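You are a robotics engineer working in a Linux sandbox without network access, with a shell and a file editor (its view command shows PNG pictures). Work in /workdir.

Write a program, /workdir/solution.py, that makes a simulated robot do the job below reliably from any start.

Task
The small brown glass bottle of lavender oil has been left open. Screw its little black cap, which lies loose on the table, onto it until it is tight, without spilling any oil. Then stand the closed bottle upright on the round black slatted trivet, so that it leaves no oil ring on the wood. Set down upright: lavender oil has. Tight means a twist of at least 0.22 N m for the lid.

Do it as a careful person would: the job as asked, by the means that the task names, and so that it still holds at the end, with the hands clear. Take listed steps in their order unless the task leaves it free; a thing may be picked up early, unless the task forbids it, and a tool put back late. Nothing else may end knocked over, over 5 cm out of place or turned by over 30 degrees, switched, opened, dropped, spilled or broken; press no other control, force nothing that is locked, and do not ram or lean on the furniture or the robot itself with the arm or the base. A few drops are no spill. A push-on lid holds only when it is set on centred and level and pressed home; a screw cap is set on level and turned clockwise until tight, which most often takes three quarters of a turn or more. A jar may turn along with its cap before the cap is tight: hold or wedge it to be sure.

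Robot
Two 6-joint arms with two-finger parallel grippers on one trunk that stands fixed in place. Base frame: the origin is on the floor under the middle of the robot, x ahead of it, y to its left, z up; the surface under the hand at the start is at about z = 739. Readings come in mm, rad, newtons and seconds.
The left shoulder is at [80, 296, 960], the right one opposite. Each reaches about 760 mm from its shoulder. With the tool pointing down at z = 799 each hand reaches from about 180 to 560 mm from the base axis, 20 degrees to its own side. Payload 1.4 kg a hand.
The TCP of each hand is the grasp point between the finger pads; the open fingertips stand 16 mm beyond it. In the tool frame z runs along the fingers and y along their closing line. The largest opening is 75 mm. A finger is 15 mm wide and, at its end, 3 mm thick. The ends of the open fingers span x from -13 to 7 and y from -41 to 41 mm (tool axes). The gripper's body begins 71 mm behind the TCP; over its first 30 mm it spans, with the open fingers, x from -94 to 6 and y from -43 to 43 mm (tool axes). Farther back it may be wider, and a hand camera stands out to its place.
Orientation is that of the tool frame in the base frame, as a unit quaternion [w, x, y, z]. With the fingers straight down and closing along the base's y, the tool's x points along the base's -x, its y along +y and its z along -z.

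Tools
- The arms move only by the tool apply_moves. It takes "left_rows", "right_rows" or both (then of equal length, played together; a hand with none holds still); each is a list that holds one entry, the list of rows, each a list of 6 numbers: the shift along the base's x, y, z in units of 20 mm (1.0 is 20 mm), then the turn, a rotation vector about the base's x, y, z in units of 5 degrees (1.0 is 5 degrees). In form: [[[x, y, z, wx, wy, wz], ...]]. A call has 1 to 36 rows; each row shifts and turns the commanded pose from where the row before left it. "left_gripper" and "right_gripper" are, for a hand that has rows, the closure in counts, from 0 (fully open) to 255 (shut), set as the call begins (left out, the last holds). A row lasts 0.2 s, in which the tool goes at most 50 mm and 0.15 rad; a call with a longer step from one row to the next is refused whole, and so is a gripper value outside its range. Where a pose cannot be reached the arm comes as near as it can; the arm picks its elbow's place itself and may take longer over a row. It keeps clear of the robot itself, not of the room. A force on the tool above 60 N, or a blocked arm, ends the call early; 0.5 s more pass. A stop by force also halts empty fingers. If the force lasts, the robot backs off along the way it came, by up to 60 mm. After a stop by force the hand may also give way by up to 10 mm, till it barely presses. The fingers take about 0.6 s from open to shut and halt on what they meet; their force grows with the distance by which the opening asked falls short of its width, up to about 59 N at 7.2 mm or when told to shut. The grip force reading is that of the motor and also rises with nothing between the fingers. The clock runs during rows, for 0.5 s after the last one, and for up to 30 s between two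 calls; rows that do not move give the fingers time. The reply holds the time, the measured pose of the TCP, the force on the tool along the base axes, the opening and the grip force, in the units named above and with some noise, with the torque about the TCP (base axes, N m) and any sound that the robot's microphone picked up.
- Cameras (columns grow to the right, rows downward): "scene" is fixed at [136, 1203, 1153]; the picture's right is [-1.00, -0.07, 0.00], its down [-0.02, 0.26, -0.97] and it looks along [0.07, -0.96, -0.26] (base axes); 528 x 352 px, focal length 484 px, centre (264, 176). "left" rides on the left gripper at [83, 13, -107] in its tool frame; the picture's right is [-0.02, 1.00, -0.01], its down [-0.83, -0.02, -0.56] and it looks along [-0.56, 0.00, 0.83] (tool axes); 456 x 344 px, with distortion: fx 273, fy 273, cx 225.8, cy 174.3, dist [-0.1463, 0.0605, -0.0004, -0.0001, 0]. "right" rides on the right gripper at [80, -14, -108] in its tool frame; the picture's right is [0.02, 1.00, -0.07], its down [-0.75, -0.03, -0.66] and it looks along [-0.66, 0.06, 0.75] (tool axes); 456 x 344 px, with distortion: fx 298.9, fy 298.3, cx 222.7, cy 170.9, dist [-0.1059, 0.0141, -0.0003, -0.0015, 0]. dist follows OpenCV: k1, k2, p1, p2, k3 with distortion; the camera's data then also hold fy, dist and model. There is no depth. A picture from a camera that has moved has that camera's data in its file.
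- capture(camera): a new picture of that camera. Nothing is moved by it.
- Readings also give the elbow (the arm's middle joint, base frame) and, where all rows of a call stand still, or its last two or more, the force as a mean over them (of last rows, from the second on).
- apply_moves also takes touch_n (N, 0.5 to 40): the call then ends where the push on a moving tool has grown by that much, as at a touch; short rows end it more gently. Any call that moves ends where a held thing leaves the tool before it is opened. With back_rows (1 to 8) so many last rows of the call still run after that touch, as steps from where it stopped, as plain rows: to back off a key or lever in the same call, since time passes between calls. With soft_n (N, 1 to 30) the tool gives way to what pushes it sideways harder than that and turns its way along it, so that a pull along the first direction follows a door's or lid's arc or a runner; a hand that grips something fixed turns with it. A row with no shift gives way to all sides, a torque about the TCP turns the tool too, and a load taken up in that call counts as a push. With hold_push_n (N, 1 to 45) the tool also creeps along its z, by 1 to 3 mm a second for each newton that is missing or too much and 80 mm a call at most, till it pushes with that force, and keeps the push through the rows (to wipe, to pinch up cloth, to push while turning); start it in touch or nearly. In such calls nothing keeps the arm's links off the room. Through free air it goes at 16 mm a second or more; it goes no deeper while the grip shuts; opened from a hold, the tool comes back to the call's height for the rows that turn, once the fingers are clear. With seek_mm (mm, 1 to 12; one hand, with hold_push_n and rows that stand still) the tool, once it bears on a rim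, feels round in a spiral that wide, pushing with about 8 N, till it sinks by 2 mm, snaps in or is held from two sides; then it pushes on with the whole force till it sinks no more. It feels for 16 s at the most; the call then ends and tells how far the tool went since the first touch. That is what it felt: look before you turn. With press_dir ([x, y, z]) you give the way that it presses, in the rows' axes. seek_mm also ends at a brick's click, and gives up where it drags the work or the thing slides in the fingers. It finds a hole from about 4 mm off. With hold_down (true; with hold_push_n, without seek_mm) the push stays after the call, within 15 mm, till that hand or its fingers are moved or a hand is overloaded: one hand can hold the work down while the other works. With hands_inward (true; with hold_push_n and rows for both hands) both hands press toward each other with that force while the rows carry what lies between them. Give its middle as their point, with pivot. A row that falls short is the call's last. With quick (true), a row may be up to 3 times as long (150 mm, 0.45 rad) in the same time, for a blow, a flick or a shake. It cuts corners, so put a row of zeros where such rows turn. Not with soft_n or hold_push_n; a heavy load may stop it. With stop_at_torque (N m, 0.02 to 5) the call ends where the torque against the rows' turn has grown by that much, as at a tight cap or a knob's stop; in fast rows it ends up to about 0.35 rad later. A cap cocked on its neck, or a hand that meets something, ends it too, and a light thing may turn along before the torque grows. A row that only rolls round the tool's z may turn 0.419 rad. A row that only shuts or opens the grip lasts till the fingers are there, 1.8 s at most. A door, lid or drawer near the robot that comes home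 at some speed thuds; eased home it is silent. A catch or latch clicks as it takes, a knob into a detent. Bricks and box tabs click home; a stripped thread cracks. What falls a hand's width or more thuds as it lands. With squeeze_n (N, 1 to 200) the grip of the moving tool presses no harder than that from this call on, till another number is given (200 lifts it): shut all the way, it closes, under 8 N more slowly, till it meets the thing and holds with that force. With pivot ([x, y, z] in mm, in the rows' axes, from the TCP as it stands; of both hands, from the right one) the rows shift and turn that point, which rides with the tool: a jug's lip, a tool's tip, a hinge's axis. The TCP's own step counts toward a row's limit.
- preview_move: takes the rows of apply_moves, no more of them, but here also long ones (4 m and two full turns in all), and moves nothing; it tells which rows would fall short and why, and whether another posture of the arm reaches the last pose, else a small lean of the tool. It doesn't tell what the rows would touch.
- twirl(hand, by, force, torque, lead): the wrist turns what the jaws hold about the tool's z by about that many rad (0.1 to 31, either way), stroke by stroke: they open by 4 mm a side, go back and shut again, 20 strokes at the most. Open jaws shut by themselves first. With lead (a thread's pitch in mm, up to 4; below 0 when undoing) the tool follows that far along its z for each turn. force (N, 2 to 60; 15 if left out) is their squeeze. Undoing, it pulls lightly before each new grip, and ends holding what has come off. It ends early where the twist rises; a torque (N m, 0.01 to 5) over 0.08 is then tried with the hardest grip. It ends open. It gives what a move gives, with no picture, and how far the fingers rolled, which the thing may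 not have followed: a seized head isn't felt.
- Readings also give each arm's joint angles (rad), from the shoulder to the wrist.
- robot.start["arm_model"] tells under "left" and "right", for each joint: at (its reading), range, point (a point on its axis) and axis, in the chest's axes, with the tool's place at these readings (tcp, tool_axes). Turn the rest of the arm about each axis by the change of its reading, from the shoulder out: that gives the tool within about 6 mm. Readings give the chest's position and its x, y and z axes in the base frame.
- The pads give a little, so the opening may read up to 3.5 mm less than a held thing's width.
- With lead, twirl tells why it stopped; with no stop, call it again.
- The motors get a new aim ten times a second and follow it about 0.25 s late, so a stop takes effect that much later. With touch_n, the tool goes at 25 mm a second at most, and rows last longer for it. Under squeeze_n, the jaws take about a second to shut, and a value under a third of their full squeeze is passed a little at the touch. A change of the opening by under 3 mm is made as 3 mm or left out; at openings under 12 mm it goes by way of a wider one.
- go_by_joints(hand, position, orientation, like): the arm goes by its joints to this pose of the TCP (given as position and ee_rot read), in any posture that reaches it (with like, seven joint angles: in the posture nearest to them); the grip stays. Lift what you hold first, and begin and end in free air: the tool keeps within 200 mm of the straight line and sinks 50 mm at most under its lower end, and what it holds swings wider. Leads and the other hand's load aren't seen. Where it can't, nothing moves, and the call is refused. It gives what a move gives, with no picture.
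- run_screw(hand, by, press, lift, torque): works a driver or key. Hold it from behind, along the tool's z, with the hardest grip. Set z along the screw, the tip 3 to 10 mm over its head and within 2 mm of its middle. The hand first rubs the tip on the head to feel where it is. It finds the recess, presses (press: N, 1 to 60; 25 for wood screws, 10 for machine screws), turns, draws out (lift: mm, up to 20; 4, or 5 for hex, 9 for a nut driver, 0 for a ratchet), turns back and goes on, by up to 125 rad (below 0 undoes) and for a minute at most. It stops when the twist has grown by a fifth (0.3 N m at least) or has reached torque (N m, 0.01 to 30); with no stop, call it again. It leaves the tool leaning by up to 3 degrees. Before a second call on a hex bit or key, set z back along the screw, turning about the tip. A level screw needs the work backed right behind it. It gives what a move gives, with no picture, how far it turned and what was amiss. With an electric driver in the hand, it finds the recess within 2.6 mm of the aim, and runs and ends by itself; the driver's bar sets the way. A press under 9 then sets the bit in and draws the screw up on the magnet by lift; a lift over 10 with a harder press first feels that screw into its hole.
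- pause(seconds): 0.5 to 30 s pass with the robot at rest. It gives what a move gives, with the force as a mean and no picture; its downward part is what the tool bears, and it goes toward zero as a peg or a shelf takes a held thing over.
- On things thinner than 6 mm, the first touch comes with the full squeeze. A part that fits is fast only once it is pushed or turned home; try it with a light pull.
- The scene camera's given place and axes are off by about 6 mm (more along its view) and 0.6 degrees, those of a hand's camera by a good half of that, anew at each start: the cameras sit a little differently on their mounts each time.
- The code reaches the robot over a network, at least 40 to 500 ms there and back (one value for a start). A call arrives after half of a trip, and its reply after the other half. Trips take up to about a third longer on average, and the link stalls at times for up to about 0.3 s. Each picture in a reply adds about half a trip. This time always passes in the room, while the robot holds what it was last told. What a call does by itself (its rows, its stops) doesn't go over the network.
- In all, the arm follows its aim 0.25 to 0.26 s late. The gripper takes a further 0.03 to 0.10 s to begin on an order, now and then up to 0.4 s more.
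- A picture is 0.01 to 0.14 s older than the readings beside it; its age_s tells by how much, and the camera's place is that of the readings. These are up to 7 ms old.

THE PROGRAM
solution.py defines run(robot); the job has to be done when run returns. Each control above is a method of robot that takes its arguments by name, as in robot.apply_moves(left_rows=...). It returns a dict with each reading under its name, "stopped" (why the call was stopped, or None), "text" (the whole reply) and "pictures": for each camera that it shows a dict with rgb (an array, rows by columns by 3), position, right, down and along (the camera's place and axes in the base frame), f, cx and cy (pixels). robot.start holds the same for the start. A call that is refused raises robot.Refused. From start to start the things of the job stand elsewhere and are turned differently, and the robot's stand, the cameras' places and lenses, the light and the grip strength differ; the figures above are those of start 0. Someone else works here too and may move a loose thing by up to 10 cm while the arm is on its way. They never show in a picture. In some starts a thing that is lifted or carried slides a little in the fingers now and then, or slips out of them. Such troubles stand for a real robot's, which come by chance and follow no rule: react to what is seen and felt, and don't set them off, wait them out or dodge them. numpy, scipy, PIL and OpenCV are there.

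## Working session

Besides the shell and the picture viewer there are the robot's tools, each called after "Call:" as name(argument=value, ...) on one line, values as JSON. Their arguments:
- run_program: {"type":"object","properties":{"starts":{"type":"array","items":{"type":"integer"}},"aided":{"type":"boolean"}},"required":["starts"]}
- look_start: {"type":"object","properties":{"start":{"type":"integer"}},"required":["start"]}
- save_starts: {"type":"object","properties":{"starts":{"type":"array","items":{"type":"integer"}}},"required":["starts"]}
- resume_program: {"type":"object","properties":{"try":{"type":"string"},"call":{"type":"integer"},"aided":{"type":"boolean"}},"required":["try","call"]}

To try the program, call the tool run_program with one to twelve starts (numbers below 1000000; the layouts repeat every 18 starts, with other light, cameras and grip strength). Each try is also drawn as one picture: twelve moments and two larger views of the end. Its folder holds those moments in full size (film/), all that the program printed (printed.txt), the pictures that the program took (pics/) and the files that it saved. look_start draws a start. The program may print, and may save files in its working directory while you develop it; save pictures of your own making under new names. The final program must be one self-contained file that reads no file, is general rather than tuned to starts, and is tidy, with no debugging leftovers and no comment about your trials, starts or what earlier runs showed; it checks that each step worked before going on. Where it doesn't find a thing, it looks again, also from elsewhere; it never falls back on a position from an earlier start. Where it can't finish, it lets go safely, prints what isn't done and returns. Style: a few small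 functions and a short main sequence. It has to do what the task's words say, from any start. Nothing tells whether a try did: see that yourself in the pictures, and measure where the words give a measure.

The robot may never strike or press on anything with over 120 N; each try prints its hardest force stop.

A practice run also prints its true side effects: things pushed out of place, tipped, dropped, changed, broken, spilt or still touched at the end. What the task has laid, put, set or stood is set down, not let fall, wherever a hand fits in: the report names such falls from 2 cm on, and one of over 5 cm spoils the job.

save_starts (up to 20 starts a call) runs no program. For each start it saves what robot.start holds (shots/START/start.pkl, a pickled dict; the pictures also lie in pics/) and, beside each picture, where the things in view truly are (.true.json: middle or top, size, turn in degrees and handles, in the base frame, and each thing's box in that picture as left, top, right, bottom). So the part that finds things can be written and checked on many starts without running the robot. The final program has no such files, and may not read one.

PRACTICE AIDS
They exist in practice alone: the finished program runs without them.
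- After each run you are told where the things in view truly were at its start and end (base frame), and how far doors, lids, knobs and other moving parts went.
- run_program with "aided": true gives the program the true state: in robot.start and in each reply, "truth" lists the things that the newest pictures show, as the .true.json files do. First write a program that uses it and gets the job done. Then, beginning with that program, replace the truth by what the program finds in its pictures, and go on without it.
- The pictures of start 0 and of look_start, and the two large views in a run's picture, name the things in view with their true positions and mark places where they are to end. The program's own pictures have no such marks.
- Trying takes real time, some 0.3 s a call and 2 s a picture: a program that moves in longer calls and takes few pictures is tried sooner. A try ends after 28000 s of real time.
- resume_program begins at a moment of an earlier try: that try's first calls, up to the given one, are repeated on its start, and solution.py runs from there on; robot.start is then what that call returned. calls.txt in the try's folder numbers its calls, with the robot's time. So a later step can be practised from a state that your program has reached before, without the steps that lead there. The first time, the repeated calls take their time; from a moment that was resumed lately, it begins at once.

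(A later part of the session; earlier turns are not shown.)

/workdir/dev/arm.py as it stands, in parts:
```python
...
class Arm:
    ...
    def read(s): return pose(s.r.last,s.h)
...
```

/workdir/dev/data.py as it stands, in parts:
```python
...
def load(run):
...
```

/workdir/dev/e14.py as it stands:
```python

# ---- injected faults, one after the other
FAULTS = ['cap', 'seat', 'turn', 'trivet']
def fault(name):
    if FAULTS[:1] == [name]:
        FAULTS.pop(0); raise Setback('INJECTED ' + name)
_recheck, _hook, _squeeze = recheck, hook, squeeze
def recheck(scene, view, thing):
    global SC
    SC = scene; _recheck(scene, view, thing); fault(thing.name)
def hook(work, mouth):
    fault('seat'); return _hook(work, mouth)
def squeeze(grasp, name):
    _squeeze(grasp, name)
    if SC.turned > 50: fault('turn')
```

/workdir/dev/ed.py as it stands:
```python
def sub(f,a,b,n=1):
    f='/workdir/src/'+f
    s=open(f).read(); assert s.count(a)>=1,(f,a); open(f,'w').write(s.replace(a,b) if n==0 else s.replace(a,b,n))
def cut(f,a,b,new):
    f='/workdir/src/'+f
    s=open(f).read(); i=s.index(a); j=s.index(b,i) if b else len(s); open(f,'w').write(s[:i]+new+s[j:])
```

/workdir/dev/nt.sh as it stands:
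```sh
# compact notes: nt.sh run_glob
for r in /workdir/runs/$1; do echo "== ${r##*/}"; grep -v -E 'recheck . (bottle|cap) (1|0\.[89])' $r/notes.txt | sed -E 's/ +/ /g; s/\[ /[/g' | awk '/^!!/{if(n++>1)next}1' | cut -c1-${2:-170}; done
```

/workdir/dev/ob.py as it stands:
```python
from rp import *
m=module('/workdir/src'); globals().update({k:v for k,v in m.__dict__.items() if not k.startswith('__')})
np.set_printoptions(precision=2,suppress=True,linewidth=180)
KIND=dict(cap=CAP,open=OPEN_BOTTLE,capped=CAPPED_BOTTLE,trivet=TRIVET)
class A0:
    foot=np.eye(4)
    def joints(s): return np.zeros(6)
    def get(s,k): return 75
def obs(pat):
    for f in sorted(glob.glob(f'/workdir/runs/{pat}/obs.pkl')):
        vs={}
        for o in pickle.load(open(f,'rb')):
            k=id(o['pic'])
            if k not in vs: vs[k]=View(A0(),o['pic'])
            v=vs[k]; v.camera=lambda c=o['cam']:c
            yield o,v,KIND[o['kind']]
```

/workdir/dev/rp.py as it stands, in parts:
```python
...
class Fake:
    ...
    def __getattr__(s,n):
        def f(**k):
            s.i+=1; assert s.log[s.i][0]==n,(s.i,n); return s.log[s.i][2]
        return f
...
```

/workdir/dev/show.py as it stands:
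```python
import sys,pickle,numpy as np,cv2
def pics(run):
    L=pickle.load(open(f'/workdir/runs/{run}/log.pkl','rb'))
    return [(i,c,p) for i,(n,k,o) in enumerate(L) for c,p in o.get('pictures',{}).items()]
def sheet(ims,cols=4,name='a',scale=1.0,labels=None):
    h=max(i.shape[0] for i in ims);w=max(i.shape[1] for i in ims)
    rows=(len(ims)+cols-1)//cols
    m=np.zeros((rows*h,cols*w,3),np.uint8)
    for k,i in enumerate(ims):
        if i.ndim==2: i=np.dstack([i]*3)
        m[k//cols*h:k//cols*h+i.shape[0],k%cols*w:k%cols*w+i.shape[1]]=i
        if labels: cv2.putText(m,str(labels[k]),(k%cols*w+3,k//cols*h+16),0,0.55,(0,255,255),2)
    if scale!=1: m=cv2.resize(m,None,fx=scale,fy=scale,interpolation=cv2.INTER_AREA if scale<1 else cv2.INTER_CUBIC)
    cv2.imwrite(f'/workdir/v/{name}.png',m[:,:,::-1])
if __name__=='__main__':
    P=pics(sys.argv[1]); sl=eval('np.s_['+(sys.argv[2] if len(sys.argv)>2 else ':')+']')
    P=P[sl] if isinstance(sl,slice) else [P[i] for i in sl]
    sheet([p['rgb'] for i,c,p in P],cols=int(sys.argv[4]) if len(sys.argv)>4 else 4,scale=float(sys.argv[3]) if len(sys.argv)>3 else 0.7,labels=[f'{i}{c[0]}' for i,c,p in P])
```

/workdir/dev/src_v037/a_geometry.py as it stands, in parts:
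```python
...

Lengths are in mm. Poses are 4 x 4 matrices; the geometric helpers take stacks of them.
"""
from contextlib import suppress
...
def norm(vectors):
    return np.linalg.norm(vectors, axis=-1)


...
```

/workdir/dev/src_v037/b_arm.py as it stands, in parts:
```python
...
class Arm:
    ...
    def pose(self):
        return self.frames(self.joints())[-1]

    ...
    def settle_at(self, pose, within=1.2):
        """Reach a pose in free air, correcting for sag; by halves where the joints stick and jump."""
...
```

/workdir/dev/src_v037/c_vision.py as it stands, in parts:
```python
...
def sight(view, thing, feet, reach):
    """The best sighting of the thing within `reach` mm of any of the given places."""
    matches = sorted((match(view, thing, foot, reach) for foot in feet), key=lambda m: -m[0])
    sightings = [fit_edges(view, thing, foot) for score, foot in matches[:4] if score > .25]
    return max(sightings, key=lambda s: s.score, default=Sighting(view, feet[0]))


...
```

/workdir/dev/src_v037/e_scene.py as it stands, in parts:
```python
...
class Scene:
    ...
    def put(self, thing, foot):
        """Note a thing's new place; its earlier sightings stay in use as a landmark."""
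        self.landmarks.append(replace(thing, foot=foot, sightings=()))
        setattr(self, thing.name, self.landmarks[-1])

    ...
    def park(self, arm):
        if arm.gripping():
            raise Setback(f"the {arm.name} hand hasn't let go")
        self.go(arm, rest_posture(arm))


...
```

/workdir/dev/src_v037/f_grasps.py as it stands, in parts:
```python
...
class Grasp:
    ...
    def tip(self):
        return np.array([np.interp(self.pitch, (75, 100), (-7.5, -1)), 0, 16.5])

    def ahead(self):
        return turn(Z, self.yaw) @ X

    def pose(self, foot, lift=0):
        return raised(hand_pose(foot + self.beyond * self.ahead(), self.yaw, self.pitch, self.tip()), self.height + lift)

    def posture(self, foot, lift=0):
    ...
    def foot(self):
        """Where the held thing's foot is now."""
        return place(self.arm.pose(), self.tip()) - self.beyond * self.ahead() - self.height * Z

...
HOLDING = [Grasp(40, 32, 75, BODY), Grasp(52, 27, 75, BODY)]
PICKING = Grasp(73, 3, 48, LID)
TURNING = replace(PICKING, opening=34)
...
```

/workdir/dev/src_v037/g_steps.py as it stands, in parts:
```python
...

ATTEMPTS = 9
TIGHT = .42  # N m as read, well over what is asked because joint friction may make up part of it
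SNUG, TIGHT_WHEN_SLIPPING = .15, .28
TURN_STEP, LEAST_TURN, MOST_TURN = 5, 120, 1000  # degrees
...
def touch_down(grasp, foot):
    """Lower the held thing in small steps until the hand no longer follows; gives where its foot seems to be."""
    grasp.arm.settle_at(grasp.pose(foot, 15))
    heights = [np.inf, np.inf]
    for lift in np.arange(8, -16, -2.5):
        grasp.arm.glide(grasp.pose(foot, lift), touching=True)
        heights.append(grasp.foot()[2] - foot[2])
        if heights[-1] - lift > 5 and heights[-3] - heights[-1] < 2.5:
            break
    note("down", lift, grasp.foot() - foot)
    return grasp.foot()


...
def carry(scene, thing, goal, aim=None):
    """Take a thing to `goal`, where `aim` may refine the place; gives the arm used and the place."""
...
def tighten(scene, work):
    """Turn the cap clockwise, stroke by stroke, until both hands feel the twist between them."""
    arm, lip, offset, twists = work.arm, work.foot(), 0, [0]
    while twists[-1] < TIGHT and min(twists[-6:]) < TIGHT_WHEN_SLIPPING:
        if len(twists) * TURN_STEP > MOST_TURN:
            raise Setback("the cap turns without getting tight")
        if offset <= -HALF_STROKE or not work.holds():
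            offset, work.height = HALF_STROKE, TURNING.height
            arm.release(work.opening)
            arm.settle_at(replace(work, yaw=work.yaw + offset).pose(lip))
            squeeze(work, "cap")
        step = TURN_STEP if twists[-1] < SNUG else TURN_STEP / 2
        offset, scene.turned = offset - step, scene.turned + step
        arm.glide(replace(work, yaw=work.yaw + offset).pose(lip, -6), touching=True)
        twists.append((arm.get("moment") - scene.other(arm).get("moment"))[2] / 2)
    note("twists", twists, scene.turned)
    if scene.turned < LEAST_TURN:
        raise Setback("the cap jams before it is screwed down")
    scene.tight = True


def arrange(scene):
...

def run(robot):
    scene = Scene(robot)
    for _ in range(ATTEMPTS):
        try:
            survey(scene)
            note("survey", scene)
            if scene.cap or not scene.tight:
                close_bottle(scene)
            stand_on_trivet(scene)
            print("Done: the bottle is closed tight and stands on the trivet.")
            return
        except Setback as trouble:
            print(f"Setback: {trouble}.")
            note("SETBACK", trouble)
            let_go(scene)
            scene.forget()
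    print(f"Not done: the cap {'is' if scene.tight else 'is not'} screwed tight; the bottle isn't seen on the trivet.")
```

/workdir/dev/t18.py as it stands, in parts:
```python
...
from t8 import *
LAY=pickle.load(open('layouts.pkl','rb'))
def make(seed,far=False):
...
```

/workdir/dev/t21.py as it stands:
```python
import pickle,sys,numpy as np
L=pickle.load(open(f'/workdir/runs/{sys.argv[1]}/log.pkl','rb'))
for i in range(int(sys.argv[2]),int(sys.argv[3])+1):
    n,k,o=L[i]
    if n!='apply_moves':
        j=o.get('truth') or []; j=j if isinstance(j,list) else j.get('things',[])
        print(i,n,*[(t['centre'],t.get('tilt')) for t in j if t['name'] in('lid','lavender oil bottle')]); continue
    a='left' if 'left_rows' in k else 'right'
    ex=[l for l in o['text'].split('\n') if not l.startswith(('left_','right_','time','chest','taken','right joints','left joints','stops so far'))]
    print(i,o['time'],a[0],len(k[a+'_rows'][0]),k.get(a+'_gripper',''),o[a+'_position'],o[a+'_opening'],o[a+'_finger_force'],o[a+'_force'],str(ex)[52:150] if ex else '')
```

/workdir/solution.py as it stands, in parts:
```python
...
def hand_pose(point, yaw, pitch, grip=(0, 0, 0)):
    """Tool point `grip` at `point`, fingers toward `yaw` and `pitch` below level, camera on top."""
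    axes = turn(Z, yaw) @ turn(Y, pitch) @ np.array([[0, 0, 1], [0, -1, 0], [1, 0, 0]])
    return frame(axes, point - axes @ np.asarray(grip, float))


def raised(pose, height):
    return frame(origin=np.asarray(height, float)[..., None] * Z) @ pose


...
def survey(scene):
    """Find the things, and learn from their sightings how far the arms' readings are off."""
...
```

```bash
cd /workdir; cp -r src dev/src_v037; bash dev/nt.sh '037*138' 220 | tail -7; bash dev/nt.sh '037*2015' 200 | tail -6; bash dev/nt.sh '037*2005' 200 | tail -5;  grep twists runs/037_start145/notes.txt; cd dev; python t21.py 037_start138 256 276; python t21.py 037_start2005 249 267
```

```text
236 carry 10 r p75 y110 16 134 [272.4 128.5 752.7]
248 took r [0.4 0.2 16.6] op 31.1 Fz 0.3 B[349. -54. 737.] t0 y171.0
255 recheck r trivet 0.75 s1.00 [-1.4 4.1 0. ]
264 down 3.0 [0.6 11.1 20.1]
271 set -2 [0. 0.4 21.3]
!! 273 ["right hand out of reach, approached as far as the arm can: row 1 (row 1: the arm can't take that pose from this posture; short by 0.0 mm and 0.052 rad)"]
276 top -1.066911 0.09583866
309 carry 5 r p90 y102 30 65 [576.7 -343.7 765.2]
323 took r [0.7 -4.1 30. ] op 30.9 Fz -0.1 B[440. -60. 744.] t0 y167.0
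331 recheck r trivet 0.69 s1.04 [1.8 1.4 0. ]
342 down -4.5 [4.6 -0. 2.1]
346 set -2 [0.6 -0.1 3.5]
351 top -1.0408429 0.34706444
250 recheck r trivet 0.64 s1.04 [-0.5 -0.6 0. ]
256 down 3.0 [4. -0.2 15.2]
261 set -4 [1.9 2.1 15.8]
266 top -1.0098623 0.14690155
266 way [6.2 6.2 37.7]
230 twists 275.0 max free 0.18 18 16 23 22 32 53
256 722.9 r 9  [262.4, 140.4, 814.8] 31.1 52.4 [-4.1, -5.1, 2.9] 
257 725.2 r 8  [263.4, 139.3, 814.5] 31.1 52.0 [-2.2, -2.1, 5.2] 
258 727.5 r 7  [264.1, 139.0, 814.5] 31.1 52.1 [2.4, 4.5, 3.8] 
259 729.7 r 7  [263.2, 139.7, 814.1] 31.1 51.8 [0.7, 0.1, 5.6] 
260 731.9 r 7  [263.5, 139.4, 813.9] 31.1 52.2 [-1.4, -1.8, 7.7] 
261 734.2 r 7  [264.1, 139.4, 813.7] 31.1 52.0 [0.6, 2.2, 6.8] 
262 736.7 r 9  [263.4, 141.2, 813.2] 31.1 51.4 [0.0, -1.2, 10.8] 
263 738.9 r 7  [262.7, 144.1, 813.2] 31.1 51.9 [-0.8, -2.0, 14.0] 
264 741.0 r 7  [263.9, 146.0, 813.1] 31.1 51.9 [-2.7, -3.2, 12.9] 
265 744.0 r 11  [263.5, 137.7, 813.6] 31.1 51.8 [0.6, 0.5, 6.1] 
266 746.2 r 7  [262.2, 132.4, 813.8] 31.1 51.9 [-1.8, -2.2, 4.8] 
267 748.3 r 7  [262.2, 132.0, 813.9] 31.1 51.9 [-3.1, -3.7, 5.4] 
268 750.5 r 7  [263.3, 132.5, 814.0] 31.1 51.9 [1.9, 2.5, 6.2] 
269 752.7 r 7  [263.3, 132.5, 813.9] 31.1 51.7 [-3.8, -4.7, 4.8] 
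270 754.9 r 7  [263.1, 132.9, 814.2] 31.1 52.5 [-0.6, -0.6, 3.8] 
271 757.4 r 9  [263.3, 136.1, 813.9] 31.1 51.9 [-2.8, -3.9, 4.1] 
272 759.6 r 7  [263.0, 135.6, 814.1] 31.1 52.0 [-1.9, -2.7, 4.9] 
273 761.1 r 2 132 [262.1, 135.6, 815.3] 36.1 0.2 [-1.9, -1.5, -0.6] arm can: row 1 (row 1: the arm can't take that pose from this posture; short by 0.0 mm and 0.052 r
274 762.5 r 2 44 [262.7, 136.8, 815.4] 62.1 0.1 [0.9, 1.0, 0.3] 
275 768.7 r 27  [263.6, 125.2, 896.1] 62.1 0.0 [0.0, 0.2, -0.8] 
276 capture ([270.0, 128.0, 795.0], 0) ([270.0, 128.0, 829.0], 0)
249 664.1 r 18  [311.3, 46.0, 808.5] 30.2 51.8 [-1.2, -3.7, -0.6] 
250 capture ([310.0, 46.0, 803.0], 7) ([308.0, 50.0, 837.0], 7)
251 667.1 r 9  [321.8, 50.9, 809.7] 30.2 52.1 [-0.8, -0.9, -0.3] 
252 669.1 r 7  [322.1, 48.9, 808.7] 30.2 51.5 [-2.2, -3.7, 0.3] 
253 671.2 r 7  [322.7, 49.0, 808.0] 30.2 51.8 [-2.0, -4.3, 0.6] 
254 673.4 r 8  [323.9, 49.7, 807.8] 30.2 52.1 [2.7, 4.2, 2.1] 
255 675.5 r 7  [323.4, 49.4, 807.5] 30.2 51.9 [-2.7, -7.8, 1.6] 
256 677.5 r 7  [325.4, 48.9, 807.3] 30.2 52.3 [-0.1, -3.8, 3.2] 
257 680.2 r 10  [320.2, 47.6, 809.6] 30.2 51.9 [-3.7, -8.7, -1.5] 
258 682.2 r 7  [321.3, 48.6, 808.4] 30.2 52.4 [0.0, 0.4, -1.3] 
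259 684.3 r 7  [321.8, 49.4, 812.5] 30.2 51.7 [-2.8, -5.3, -1.1] 
260 686.9 r 10  [323.3, 49.9, 809.4] 30.2 52.3 [0.9, 1.5, 0.0] 
261 689.1 r 8  [323.4, 51.1, 808.0] 30.2 52.4 [0.8, 2.0, 2.0] 
262 691.4 r 8  [323.1, 52.5, 808.5] 30.2 52.1 [0.7, 2.4, 0.1] 
263 692.6 r 2 135 [322.9, 52.0, 809.4] 35.1 0.1 [-2.0, -2.5, -1.3] 
264 693.9 r 2 44 [323.7, 52.4, 809.2] 62.2 0.0 [1.8, 2.0, -0.8] 
265 699.9 r 27  [325.5, 51.8, 910.8] 62.2 0.1 [-0.7, -1.9, -0.3] 
266 capture ([328.0, 46.0, 802.0], 0) ([328.0, 46.0, 836.0], 0)
267 708.1 r 36  [359.4, -313.0, 1007.0] 62.2 0.0 [0.6, 0.7, -0.5] 
```

```bash
cd /workdir/dev; python - <<'E'
from show import *
import glob
R=[r.split('/')[-1] for r in sorted(glob.glob('/workdir/runs/037*'))]
P=[pics(r) for r in R]
sheet([p[-2][2]['rgb'] for p in P],cols=3,labels=[r[9:] for r in R],scale=.9)
E
```

```text
(no output)
```

View /workdir/v/a.png

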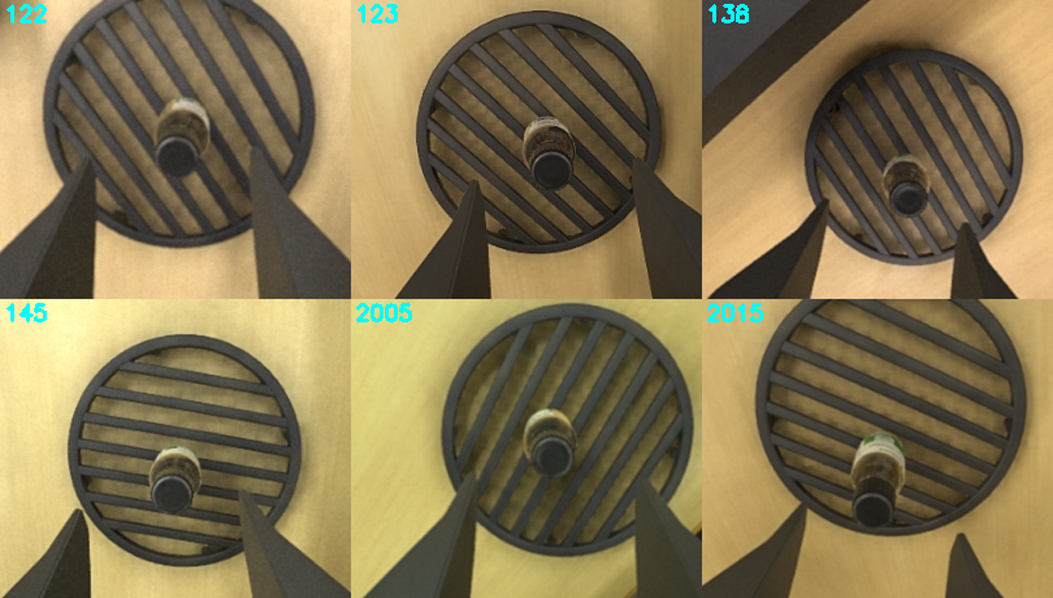

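```bash
cd /workdir/dev; python - <<'E'
from ed import *
sub('g_steps.py','''    grasp.arm.settle_at(grasp.pose(foot, 15))
    heights = [np.inf, np.inf]
    for lift in np.arange(8, -16, -2.5):
''','''    heights = [np.inf, np.clip(grasp.foot()[2] - foot[2] + 4, 15, 28)]
    grasp.arm.settle_at(grasp.pose(foot, heights[1]))
    for lift in np.arange(heights[1] - 7, -16, -2.5):
''')
from show import *
import glob
R=[r.split('/')[-1] for r in sorted(glob.glob('/workdir/runs/037*'))]
sheet([pics(r)[-1][2]['rgb'][:230,90:360] for r in R],cols=3,labels=[r[9:] for r in R],scale=1.3)
E
python t21.py 037_start2015 330 351; python t21.py 037_start145 222 231
```

```text
330 854.0 r 28  [577.9, -339.8, 829.2] 30.3 51.3 [-6.3, 0.4, -0.6] 
331 capture ([574.0, -341.0, 819.0], 1) ([574.0, -341.0, 854.0], 1)
332 857.0 r 9  [568.6, -347.1, 821.4] 30.3 51.3 [-9.7, 1.6, -1.3] 
333 859.0 r 7  [572.0, -348.8, 827.3] 30.3 51.6 [-10.9, 1.8, -0.6] 
334 861.0 r 7  [572.1, -349.8, 825.6] 30.3 50.9 [1.7, 0.4, -0.3] 
335 863.0 r 7  [570.6, -348.4, 821.5] 30.3 50.8 [3.1, 0.2, -1.7] 
336 865.1 r 7  [568.4, -347.7, 823.2] 30.3 51.1 [-9.3, 2.0, -0.9] 
337 867.2 r 8  [570.9, -348.6, 819.3] 30.3 51.2 [-7.9, 1.8, -0.3] 
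338 869.2 r 7  [572.1, -348.9, 817.2] 30.3 50.9 [-6.1, 0.5, -0.9] 
339 871.2 r 7  [573.0, -349.3, 814.1] 30.3 50.8 [-3.8, 1.4, -0.5] 
340 873.2 r 7  [571.8, -348.8, 812.2] 30.3 51.1 [-8.7, 1.0, -2.0] 
341 875.2 r 7  [574.1, -349.3, 811.2] 30.3 51.1 [-3.6, 0.7, 0.2] 
342 877.2 r 7  [574.8, -348.3, 811.4] 30.3 51.0 [6.8, -1.2, 1.3] 
343 879.6 r 9  [570.4, -347.7, 813.3] 30.3 51.4 [10.2, -1.7, -2.5] 
344 881.6 r 7  [572.0, -348.8, 820.1] 30.3 50.9 [2.1, -1.4, -1.0] 
345 883.6 r 7  [570.4, -348.8, 817.3] 30.3 50.8 [-6.2, 0.2, -2.0] 
346 886.4 r 11  [571.1, -348.3, 812.6] 30.3 50.8 [-11.0, 2.7, -0.3] 
347 888.4 r 7  [571.1, -347.8, 812.0] 30.3 51.5 [-7.8, 0.9, -0.7] 
348 889.4 r 2 135 [571.3, -348.5, 812.0] 35.0 0.1 [-1.3, 0.3, -0.6] 
349 890.6 r 2 44 [571.3, -348.7, 812.0] 62.2 0.0 [-1.3, -0.7, -0.9] 
350 896.0 r 23  [574.3, -350.4, 896.7] 62.2 0.0 [-10.5, 2.2, -1.9] 
351 capture ([562.0, -358.0, 801.0], 0) ([562.0, -358.0, 835.0], 0)
222 577.4 r 2 139 [296.4, -31.8, 823.4] 34.5 0.1 [-1.3, -0.8, 0.4] 
223 581.4 r 17  [294.0, -29.9, 827.7] 34.5 0.0 [-0.6, -1.0, -0.1] 
224 582.6 r 2 255 [293.2, -31.0, 827.7] 22.6 57.3 [-0.8, 0.0, -0.5] 
225 584.7 r 8  [293.8, -31.5, 827.0] 22.6 57.1 [-0.4, -1.5, 2.1] 
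226 586.7 r 7  [293.7, -31.8, 826.7] 22.6 56.9 [1.4, -0.4, 3.2] 
227 588.7 r 7  [292.5, -31.7, 826.5] 22.6 56.5 [1.8, 1.0, 2.6] 
228 590.6 r 7  [293.2, -32.2, 826.3] 22.6 57.0 [0.3, 0.0, 3.7] 
229 592.6 r 7  [292.0, -32.8, 826.1] 22.6 56.7 [0.0, -0.2, 2.5] 
230 594.6 r 7  [290.8, -33.8, 826.1] 22.6 57.0 [-3.5, -0.8, 4.1] 
231 596.8 r 8  [290.9, -34.2, 826.1] 22.6 56.9 [1.3, 0.7, 0.4] 
```

View /workdir/v/a.png

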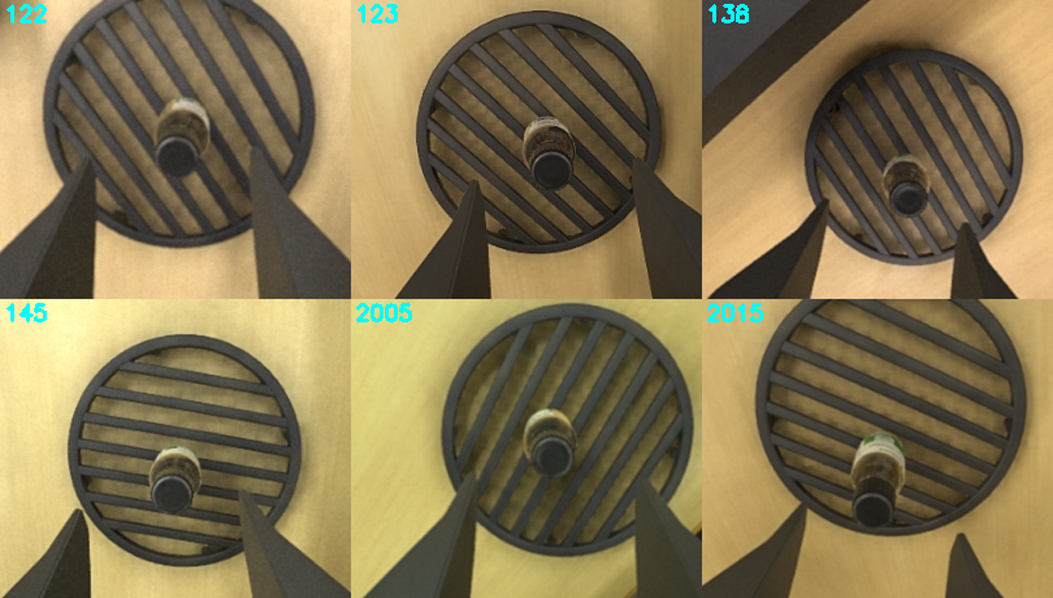

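```bash
cd /workdir/dev; grep -n "size" ../src/[ce]*.py | cut -c1-150; python - <<'E'
s=open('rp.py').read()
s=s.replace("s.i+=1; assert","s.i+=1\n            while n!='capture' and s.log[s.i][0]=='capture': s.i+=1\n            assert")
open('rp.py','w').write(s)
E
time OMP_NUM_THREADS=1 python rp.py '037*' src_v037
```

```text
../src/c_vision.py:69:    size: float = 1
../src/c_vision.py:73:        return self.profile[0][0] * self.size
../src/c_vision.py:83:        return np.vstack([ring * radius * self.size + Z * height for radius, height in self.profile])
../src/c_vision.py:91:    size: float = 1
../src/c_vision.py:153:    """Fit the outline's place and size to the nearest edges; the score is the share of it that is borne out."""
../src/c_vision.py:154:    size = 1
../src/c_vision.py:160:        probes = (middle + size * rim)[:, None] + offsets[:, None] * NORMALS[:, None]
../src/c_vision.py:168:        pixel, size = middle + fit[:2], size + fit[2] / support.mean()
../src/c_vision.py:171:    alike = share > .3 and abs(size - 1) < .17 and thing.looks_right(view, thing, foot)
../src/c_vision.py:172:    return Sighting(view, foot, pixel, size * thing.size, share * alike)
../src/c_vision.py:194:    rows, columns = np.nonzero(cv2.resize(np.max([view.light for view in views], axis=0), None, fx=3, fy=3) < -.6)
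Done: the bottle is closed tight and stands on the trivet.
Done: the bottle is closed tight and stands on the trivet.
Done: the bottle is closed tight and stands on the trivet.
Done: the bottle is closed tight and stands on the trivet.
Done: the bottle is closed tight and stands on the trivet.
Done: the bottle is closed tight and stands on the trivet.
real	3m27.028s
user	6m17.494s
sys	0m27.018s
```

```bash
cd /workdir/dev; cat > t25.py <<'E'
from ob import *
LAY=pickle.load(open('layouts.pkl','rb')); S={}
for o,v,t in obs('03[37]*'):
    if o['kind']!='trivet': continue
    if o['tag']=='survey' and o['seen']: S.setdefault(o['run'],[]).append(sight(v,t,[o['foot']],5).size)
    if o['tag']=='recheck':
        z=np.median(S[o['run']]); a=sight(v,t,[o['foot']],15); b=sight(v,replace(t,size=z),[o['foot']],15)
        print(o['run'],LAY[int(o['run'][9:])%18]['trivet']['size'][0],f'{180*z:.0f} {a.score:.2f} -> {b.score:.2f}',(a.foot-o['foot'])[:2].round(1),(b.foot-o['foot'])[:2].round(1))
E
python t25.py
```

```text
033_start1998 166.0 167 0.83 -> 0.86 [ 1.1 -0.4] [0.4 0.1]
033_start1999 175.0 176 0.72 -> 0.72 [1.4 0.5] [1.4 0.2]
033_start2000 170.0 171 0.69 -> 0.69 [ 0.7 -0. ] [ 0.4 -0.5]
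033_start2001 168.0 169 0.86 -> 0.86 [ 0.2 -0.3] [ 0.2 -1. ]
033_start2002 176.0 177 0.72 -> 0.72 [ 0.5 -0.1] [0.3 0. ]
033_start2003 188.0 188 0.81 -> 0.81 [ 0.3 -1. ] [ 0.5 -0.3]
033_start2004 194.0 195 0.42 -> 0.67 [7.4 6.8] [1.1 0.3]
033_start2005 183.0 184 0.67 -> 0.67 [-0.3 -1. ] [-0.5 -0.8]
033_start2015 187.0 190 0.83 -> 0.83 [ 0.5 -0.2] [ 0.4 -0.8]
037_start122 193.0 194 0.33 -> 0.56 [-10.9   0.1] [0.6 1.3]
037_start123 180.0 182 0.67 -> 0.67 [ 0.4 -0.4] [ 0.4 -0.2]
037_start138 178.0 178 0.75 -> 0.75 [-1.4  4.1] [-1.6  4.2]
037_start145 175.0 177 0.81 -> 0.81 [1.4 0.3] [1.4 0.1]
037_start2005 183.0 184 0.64 -> 0.64 [-0.5 -0.6] [-0.7 -0.3]
037_start2015 187.0 187 0.69 -> 0.69 [1.8 1.4] [1.6 0.6]
```

```bash
cd /workdir/dev; cat > t26.py <<'E'
from ob import *
S={}; R={}
for o,v,t in obs('03[37]*'):
    k=o['run'],o['kind']
    if o['kind']=='trivet': continue
    if o['tag']=='survey' and o['seen']: S.setdefault(k,[]).append(sight(v,t,[o['foot']],5).size)
    if o['tag']=='recheck' and k in S:
        z=np.median(S[k]); a=sight(v,t,[o['foot']],15); b=sight(v,replace(t,size=z),[o['foot']],15)
        R.setdefault(o['kind'],[]).append((z,a.score,b.score,norm(a.foot-b.foot)))
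for k,r in R.items(): print(k,len(r),'\n',np.percentile(r,[0,10,50,100],axis=0).T)
E
python t26.py; grep -n -A3 "if seen:" ../src/c_vision.py
```

```text
open 102 
 [[0.97 0.98 0.98 0.99]
 [0.64 0.83 0.94 1.  ]
 [0.64 0.84 0.97 1.  ]
 [0.01 0.01 0.04 0.11]]
cap 32 
 [[0.98 0.99 0.99 1.01]
 [0.75 0.89 0.97 1.  ]
 [0.75 0.89 0.97 1.  ]
 [0.   0.   0.01 0.14]]
capped 4 
 [[0.97 0.97 0.98 0.98]
 [1.   1.   1.   1.  ]
 [0.94 0.96 1.   1.  ]
 [0.04 0.04 0.06 0.11]]
187:    if seen:
188-        thing.foot = np.median([s.foot for s in thing.sightings], axis=0)
189-    return sum(s.score for s in thing.sightings)
190-
```

```bash
cd /workdir/dev; python - <<'E'
from ed import *
sub('c_vision.py','''thing.sightings], axis=0)
    return sum''','''thing.sightings], axis=0)
        thing.size = np.median([s.size for s in thing.sightings])
    return sum''')
E
cat > e16.py <<'E'

# ---- force the plan that met the robot's guard
_arrange, ONCE = arrange, [1]
FAULTS[:] = ['seat', 'trivet']
def arrange(scene):
    if not ONCE: return _arrange(scene)
    ONCE.pop(); l, r = scene.arms
    arm, foot = carry(scene, scene.bottle, np.array([354, -32, scene.table]))
    scene.put(scene.bottle, foot); scene.park(arm)
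    return replace(HOLDING[1], arm=l, yaw=250), replace(PICKING, arm=r, yaw=310), replace(TURNING, arm=r, yaw=150)
E
cd ..; bash dev/build.sh dev/wrap.py dev/e14.py dev/e16.py
```

```text
(no output)
```

Call:
run_program(starts=[122], aided=true)

```text
start 122: the program ran to its end; ended at 1718 s after 643 calls; force stops 0; side effects: none; picture: runs/038_start122/film.png
truly, at the start (base frame, mm): lavender oil bottle middle [489.0, -94.0, 784.0], turned -171.0 degrees; trivet top [432.0, 211.0, 763.0], turned -54.0 degrees; lid middle [271.0, -23.0, 753.0], turned 99.0 degrees; trivet middle [432.0, 211.0, 753.0], turned -54.0 degrees; wooden spoon middle [579.0, -277.0, 906.0], turned -146.0 degrees; small cooking pot middle [536.0, -283.0, 855.0], turned 90.0 degrees; double hot plate cord middle [572.0, -46.0, 753.0]; screw cap middle [257.0, -503.0, 1026.0], turned -22.0 degrees; double hot plate plug middle [613.0, 71.0, 796.0], turned 0.0 degrees; glass water bottle middle [257.0, -503.0, 888.0], turned -22.0 degrees; double hot plate middle [554.0, -425.0, 777.0], turned 97.0 degrees; jar lid middle [574.0, 457.0, 865.0], turned 87.0 degrees
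truly, at the end (base frame, mm): lavender oil bottle middle [426.0, 203.0, 803.0], turned -117.0 degrees; trivet top [432.0, 211.0, 763.0], turned -54.0 degrees; screw cap middle [257.0, -503.0, 1026.0], turned -22.0 degrees; lid middle [426.0, 203.0, 838.0], turned -112.0 degrees; glass water bottle middle [257.0, -503.0, 888.0], turned -22.0 degrees; wooden spoon middle [579.0, -277.0, 906.0], turned -146.0 degrees; small cooking pot middle [536.0, -283.0, 855.0], turned 90.0 degrees; trivet middle [432.0, 211.0, 753.0], turned -54.0 degrees; double hot plate middle [554.0, -425.0, 777.0], turned 97.0 degrees; wooden spoon middle [600.0, -541.0, 906.0], turned -152.0 degrees; jam jar middle [574.0, 457.0, 805.0], turned 87.0 degrees; spray bottle middle [391.0, -613.0, 786.0], turned 78.0 degrees; wide cooking pot middle [572.0, -567.0, 855.0], turned 90.0 degrees; glass jar middle [304.0, -673.0, 809.0], turned 10.0 degrees; double hot plate plug middle [613.0, 71.0, 796.0], turned 0.0 degrees; double hot plate cord middle [572.0, -46.0, 753.0]
truly, parts that move: spray button slides from 0 (shut) to 5 (open) mm: -0 at the start, -0 to -0 on the way, -0 at the end; right heat knob turns from 0 (shut) to 130 (open) degrees: 0 at the start, 0 to 0 on the way, 0 at the end; left heat knob turns from 0 (shut) to 130 (open) degrees: 0 at the start, 0 to 0 on the way, 0 at the end
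Setback: the right arm was stopped (it would meet the robot itself).
Setback: INJECTED seat.
Setback: INJECTED trivet.
Done: the bottle is closed tight and stands on the trivet.
```

```bash
cd /workdir; bash dev/nt.sh '038*' 150 | grep -v -E 'support|survey'
```

```text
== 038_start122
0 way [7.4 7.4 35.3]
48 carry 9 r p75 y326 16 342 [354. -32. 739.8]
62 took r [0.2 0.2 16.8] op 30.1 Fz 1.0 B[489. -93. 744.] t0 y-170.0
74 down -4.5 [3.4 4. 1.3]
77 set -2 [-0.2 3. 2.2]
106 took l [2. -0.8 29.9] op 30.1 Fz -0.6 B[353. -31. 744.] t0 y-154.0
108 way [35.6 5.5 5.5]
!! 119 ["right hand out of reach, approached as far as the arm can: row 2 (row 2: the arm would meet the robot's body; short by 3.0 mm and 0.0 rad)"]
119 SETBACK the right arm was stopped (it would meet the robot itself)
173 carry 9 l p75 y242 16 237 [260. 30. 740.7]
186 took l [-1. 0.6 16.3] op 30.8 Fz -0.1 B[352. -31. 744.] t0 y-154.0
199 down -6.078985542859755 [1.2 -4. 0.1]
203 set -2 [-0. -2.2 0.5]
210 station 13 l p40 y250 r p73 y120 r p73 y140
232 took l [-0.1 -0.9 31.8] op 30.4 Fz 0.8 B[261. 26. 744.] t0 y-159.0
243 took r [-0.3 -0.5 2.4] op 22.4 Fz -0.8 C[271. -23. 744.] t0 y99.0
261 down -6.5 [-0.6 3.5 0. ]
279 down -6.5 [0.6 2.6 -0.2]
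282 set -2 [0.2 0.8 -0.4]
286 SETBACK INJECTED seat
341 station 13 l p40 y250 r p73 y120 r p73 y140
361 took l [1.9 -0.7 34.7] op 30.4 Fz 0.4 B[264. 25. 744.] t0 y-158.0
375 took r [1.4 0.7 3.5] op 22.4 Fz 1.2 C[271. -21. 744.] t0 y98.0
394 down -6.5 [0.3 3.4 -0. ]
399 hook r [3.7 -3.5 13.1] op 22.4 Fz -0.3 B[264. 25. 744.] t0 y-158.0 C[268. 21. 833.] t15 y117.0
404 sank [1.2 2.4 -0.7]
409 hook r [3.4 -2. 12.4] op 22.4 Fz 0.2 B[263. 26. 744.] t0 y-158.0 C[265. 19. 832.] t15 y117.0
414 sank [2.7 3.8 -11.4]
499 twists 267.5 max free 0.05 2 -1 4 2 36 55
508 carry 9 l p75 y216 16 257 [433.9 211.8 759.9]
519 took l [0.3 0. 16.1] op 30.1 Fz 0.4 B[263. 26. 744.] t0 y-157.0
527 recheck l trivet 0.53 s1.09 [-0.9 0.5 0. ]
546 down -6.5 [-1.5 -3.3 0.2]
549 set -2 [1.2 -1.8 0.7]
553 SETBACK INJECTED trivet
598 carry 10 l p75 y217 16 257 [435. 214.3 759.3]
612 took l [-1.1 0.5 16.6] op 30.1 Fz 0.5 B[265. 25. 744.] t0 y-157.0
620 recheck l trivet 0.53 s1.11 [0.3 -0.5 0. ]
633 down -6.128810319965396 [3.4 -3.3 1.2]
637 set -2 [0.9 -1.9 0.9]
642 top -1.2293366 0.30081135
```

```bash
cd /workdir/dev; python - <<'E'
from ed import *
sub('g_steps.py','''    scene.tight = True
''','''    scene.tight = True
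    print(f"The cap is tight: {twists[-1]:.2f} N m after {scene.turned:.0f} degrees.")
''')
sub('g_steps.py','''ATTEMPTS = 9
TIGHT''','TIGHT')
sub('g_steps.py','''def run(robot):
    scene''','''# ---------------------------------------------------------------- main sequence

ATTEMPTS = 9


def run(robot):
    scene''')
sub('g_steps.py','SNUG, TIGHT_WHEN_SLIPPING = .15, .28','SNUG = .15  # from here on the cap is turned in half steps\nTIGHT_WHEN_SLIPPING = .28  # enough if it lasts, where the pads can give no more')
sub('a_geometry.py','''
Lengths are in mm.''','''
The hand cameras survey the table, which also calibrates the arms. One hand holds the bottle while the other
seats and tightens the cap. After a setback the hands let go and the job goes on from a fresh survey.

Lengths are in mm.''')
E
cat > final.sh <<'E'
cd /workdir; cat src/*.py | grep -v -E '^\s*note\(' > solution.py
E
bash final.sh; cd ..; cp -r src dev/src_v039; python -c "import solution"; wc solution.py; awk 'length>120{print FILENAME":"NR": "length}' solution.py; grep -n -i -E 'note\(|truth|open\(|pickle|start [0-9]|layout|trial' solution.py; python -m pyflakes solution.py 2>&1 | head; python - <<'E'
import ast,re
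s=open('/workdir/solution.py').read(); t=ast.parse(s)
names=[n.name for n in ast.walk(t) if isinstance(n,(ast.FunctionDef,ast.ClassDef))]+[x.id for n in t.body if isinstance(n,ast.Assign) for g in n.targets for x in ast.walk(g) if isinstance(x,ast.Name)]
print('unused',[n for n in names if len(re.findall(r'\b'+n+r'\b',s))<2])
print(sorted([(n.end_lineno-n.lineno+1,n.name) for n in ast.walk(t) if isinstance(n,ast.FunctionDef)])[-6:])
E
```

```text
 1030  5791 47420 solution.py
solution.py:672: 121
python3.13: No module named pyflakes
unused ['run']
[(18, 'close_bottle'), (19, 'tighten'), (20, 'calibrate'), (21, 'fit_edges'), (21, 'plan_station'), (26, 'survey')]
```

```bash
cd /workdir/dev; sed -n 672p ../solution.py; python - <<'E'
from ed import *
sub('f_grasps.py','''        return raised(hand_pose(foot + self.beyond * self.ahead(), self.yaw, self.pitch, self.tip()), self.height + lift)
''','''        at_foot = hand_pose(foot + self.beyond * self.ahead(), self.yaw, self.pitch, self.tip())
        return raised(at_foot, self.height + lift)
''')
E
bash final.sh; cd ..; cp src/* dev/src_v039/; python -c "import solution"; md5sum solution.py
```

```text
        return raised(hand_pose(foot + self.beyond * self.ahead(), self.yaw, self.pitch, self.tip()), self.height + lift)
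11c9546ab78453d5c943047647d8e587  solution.py
```

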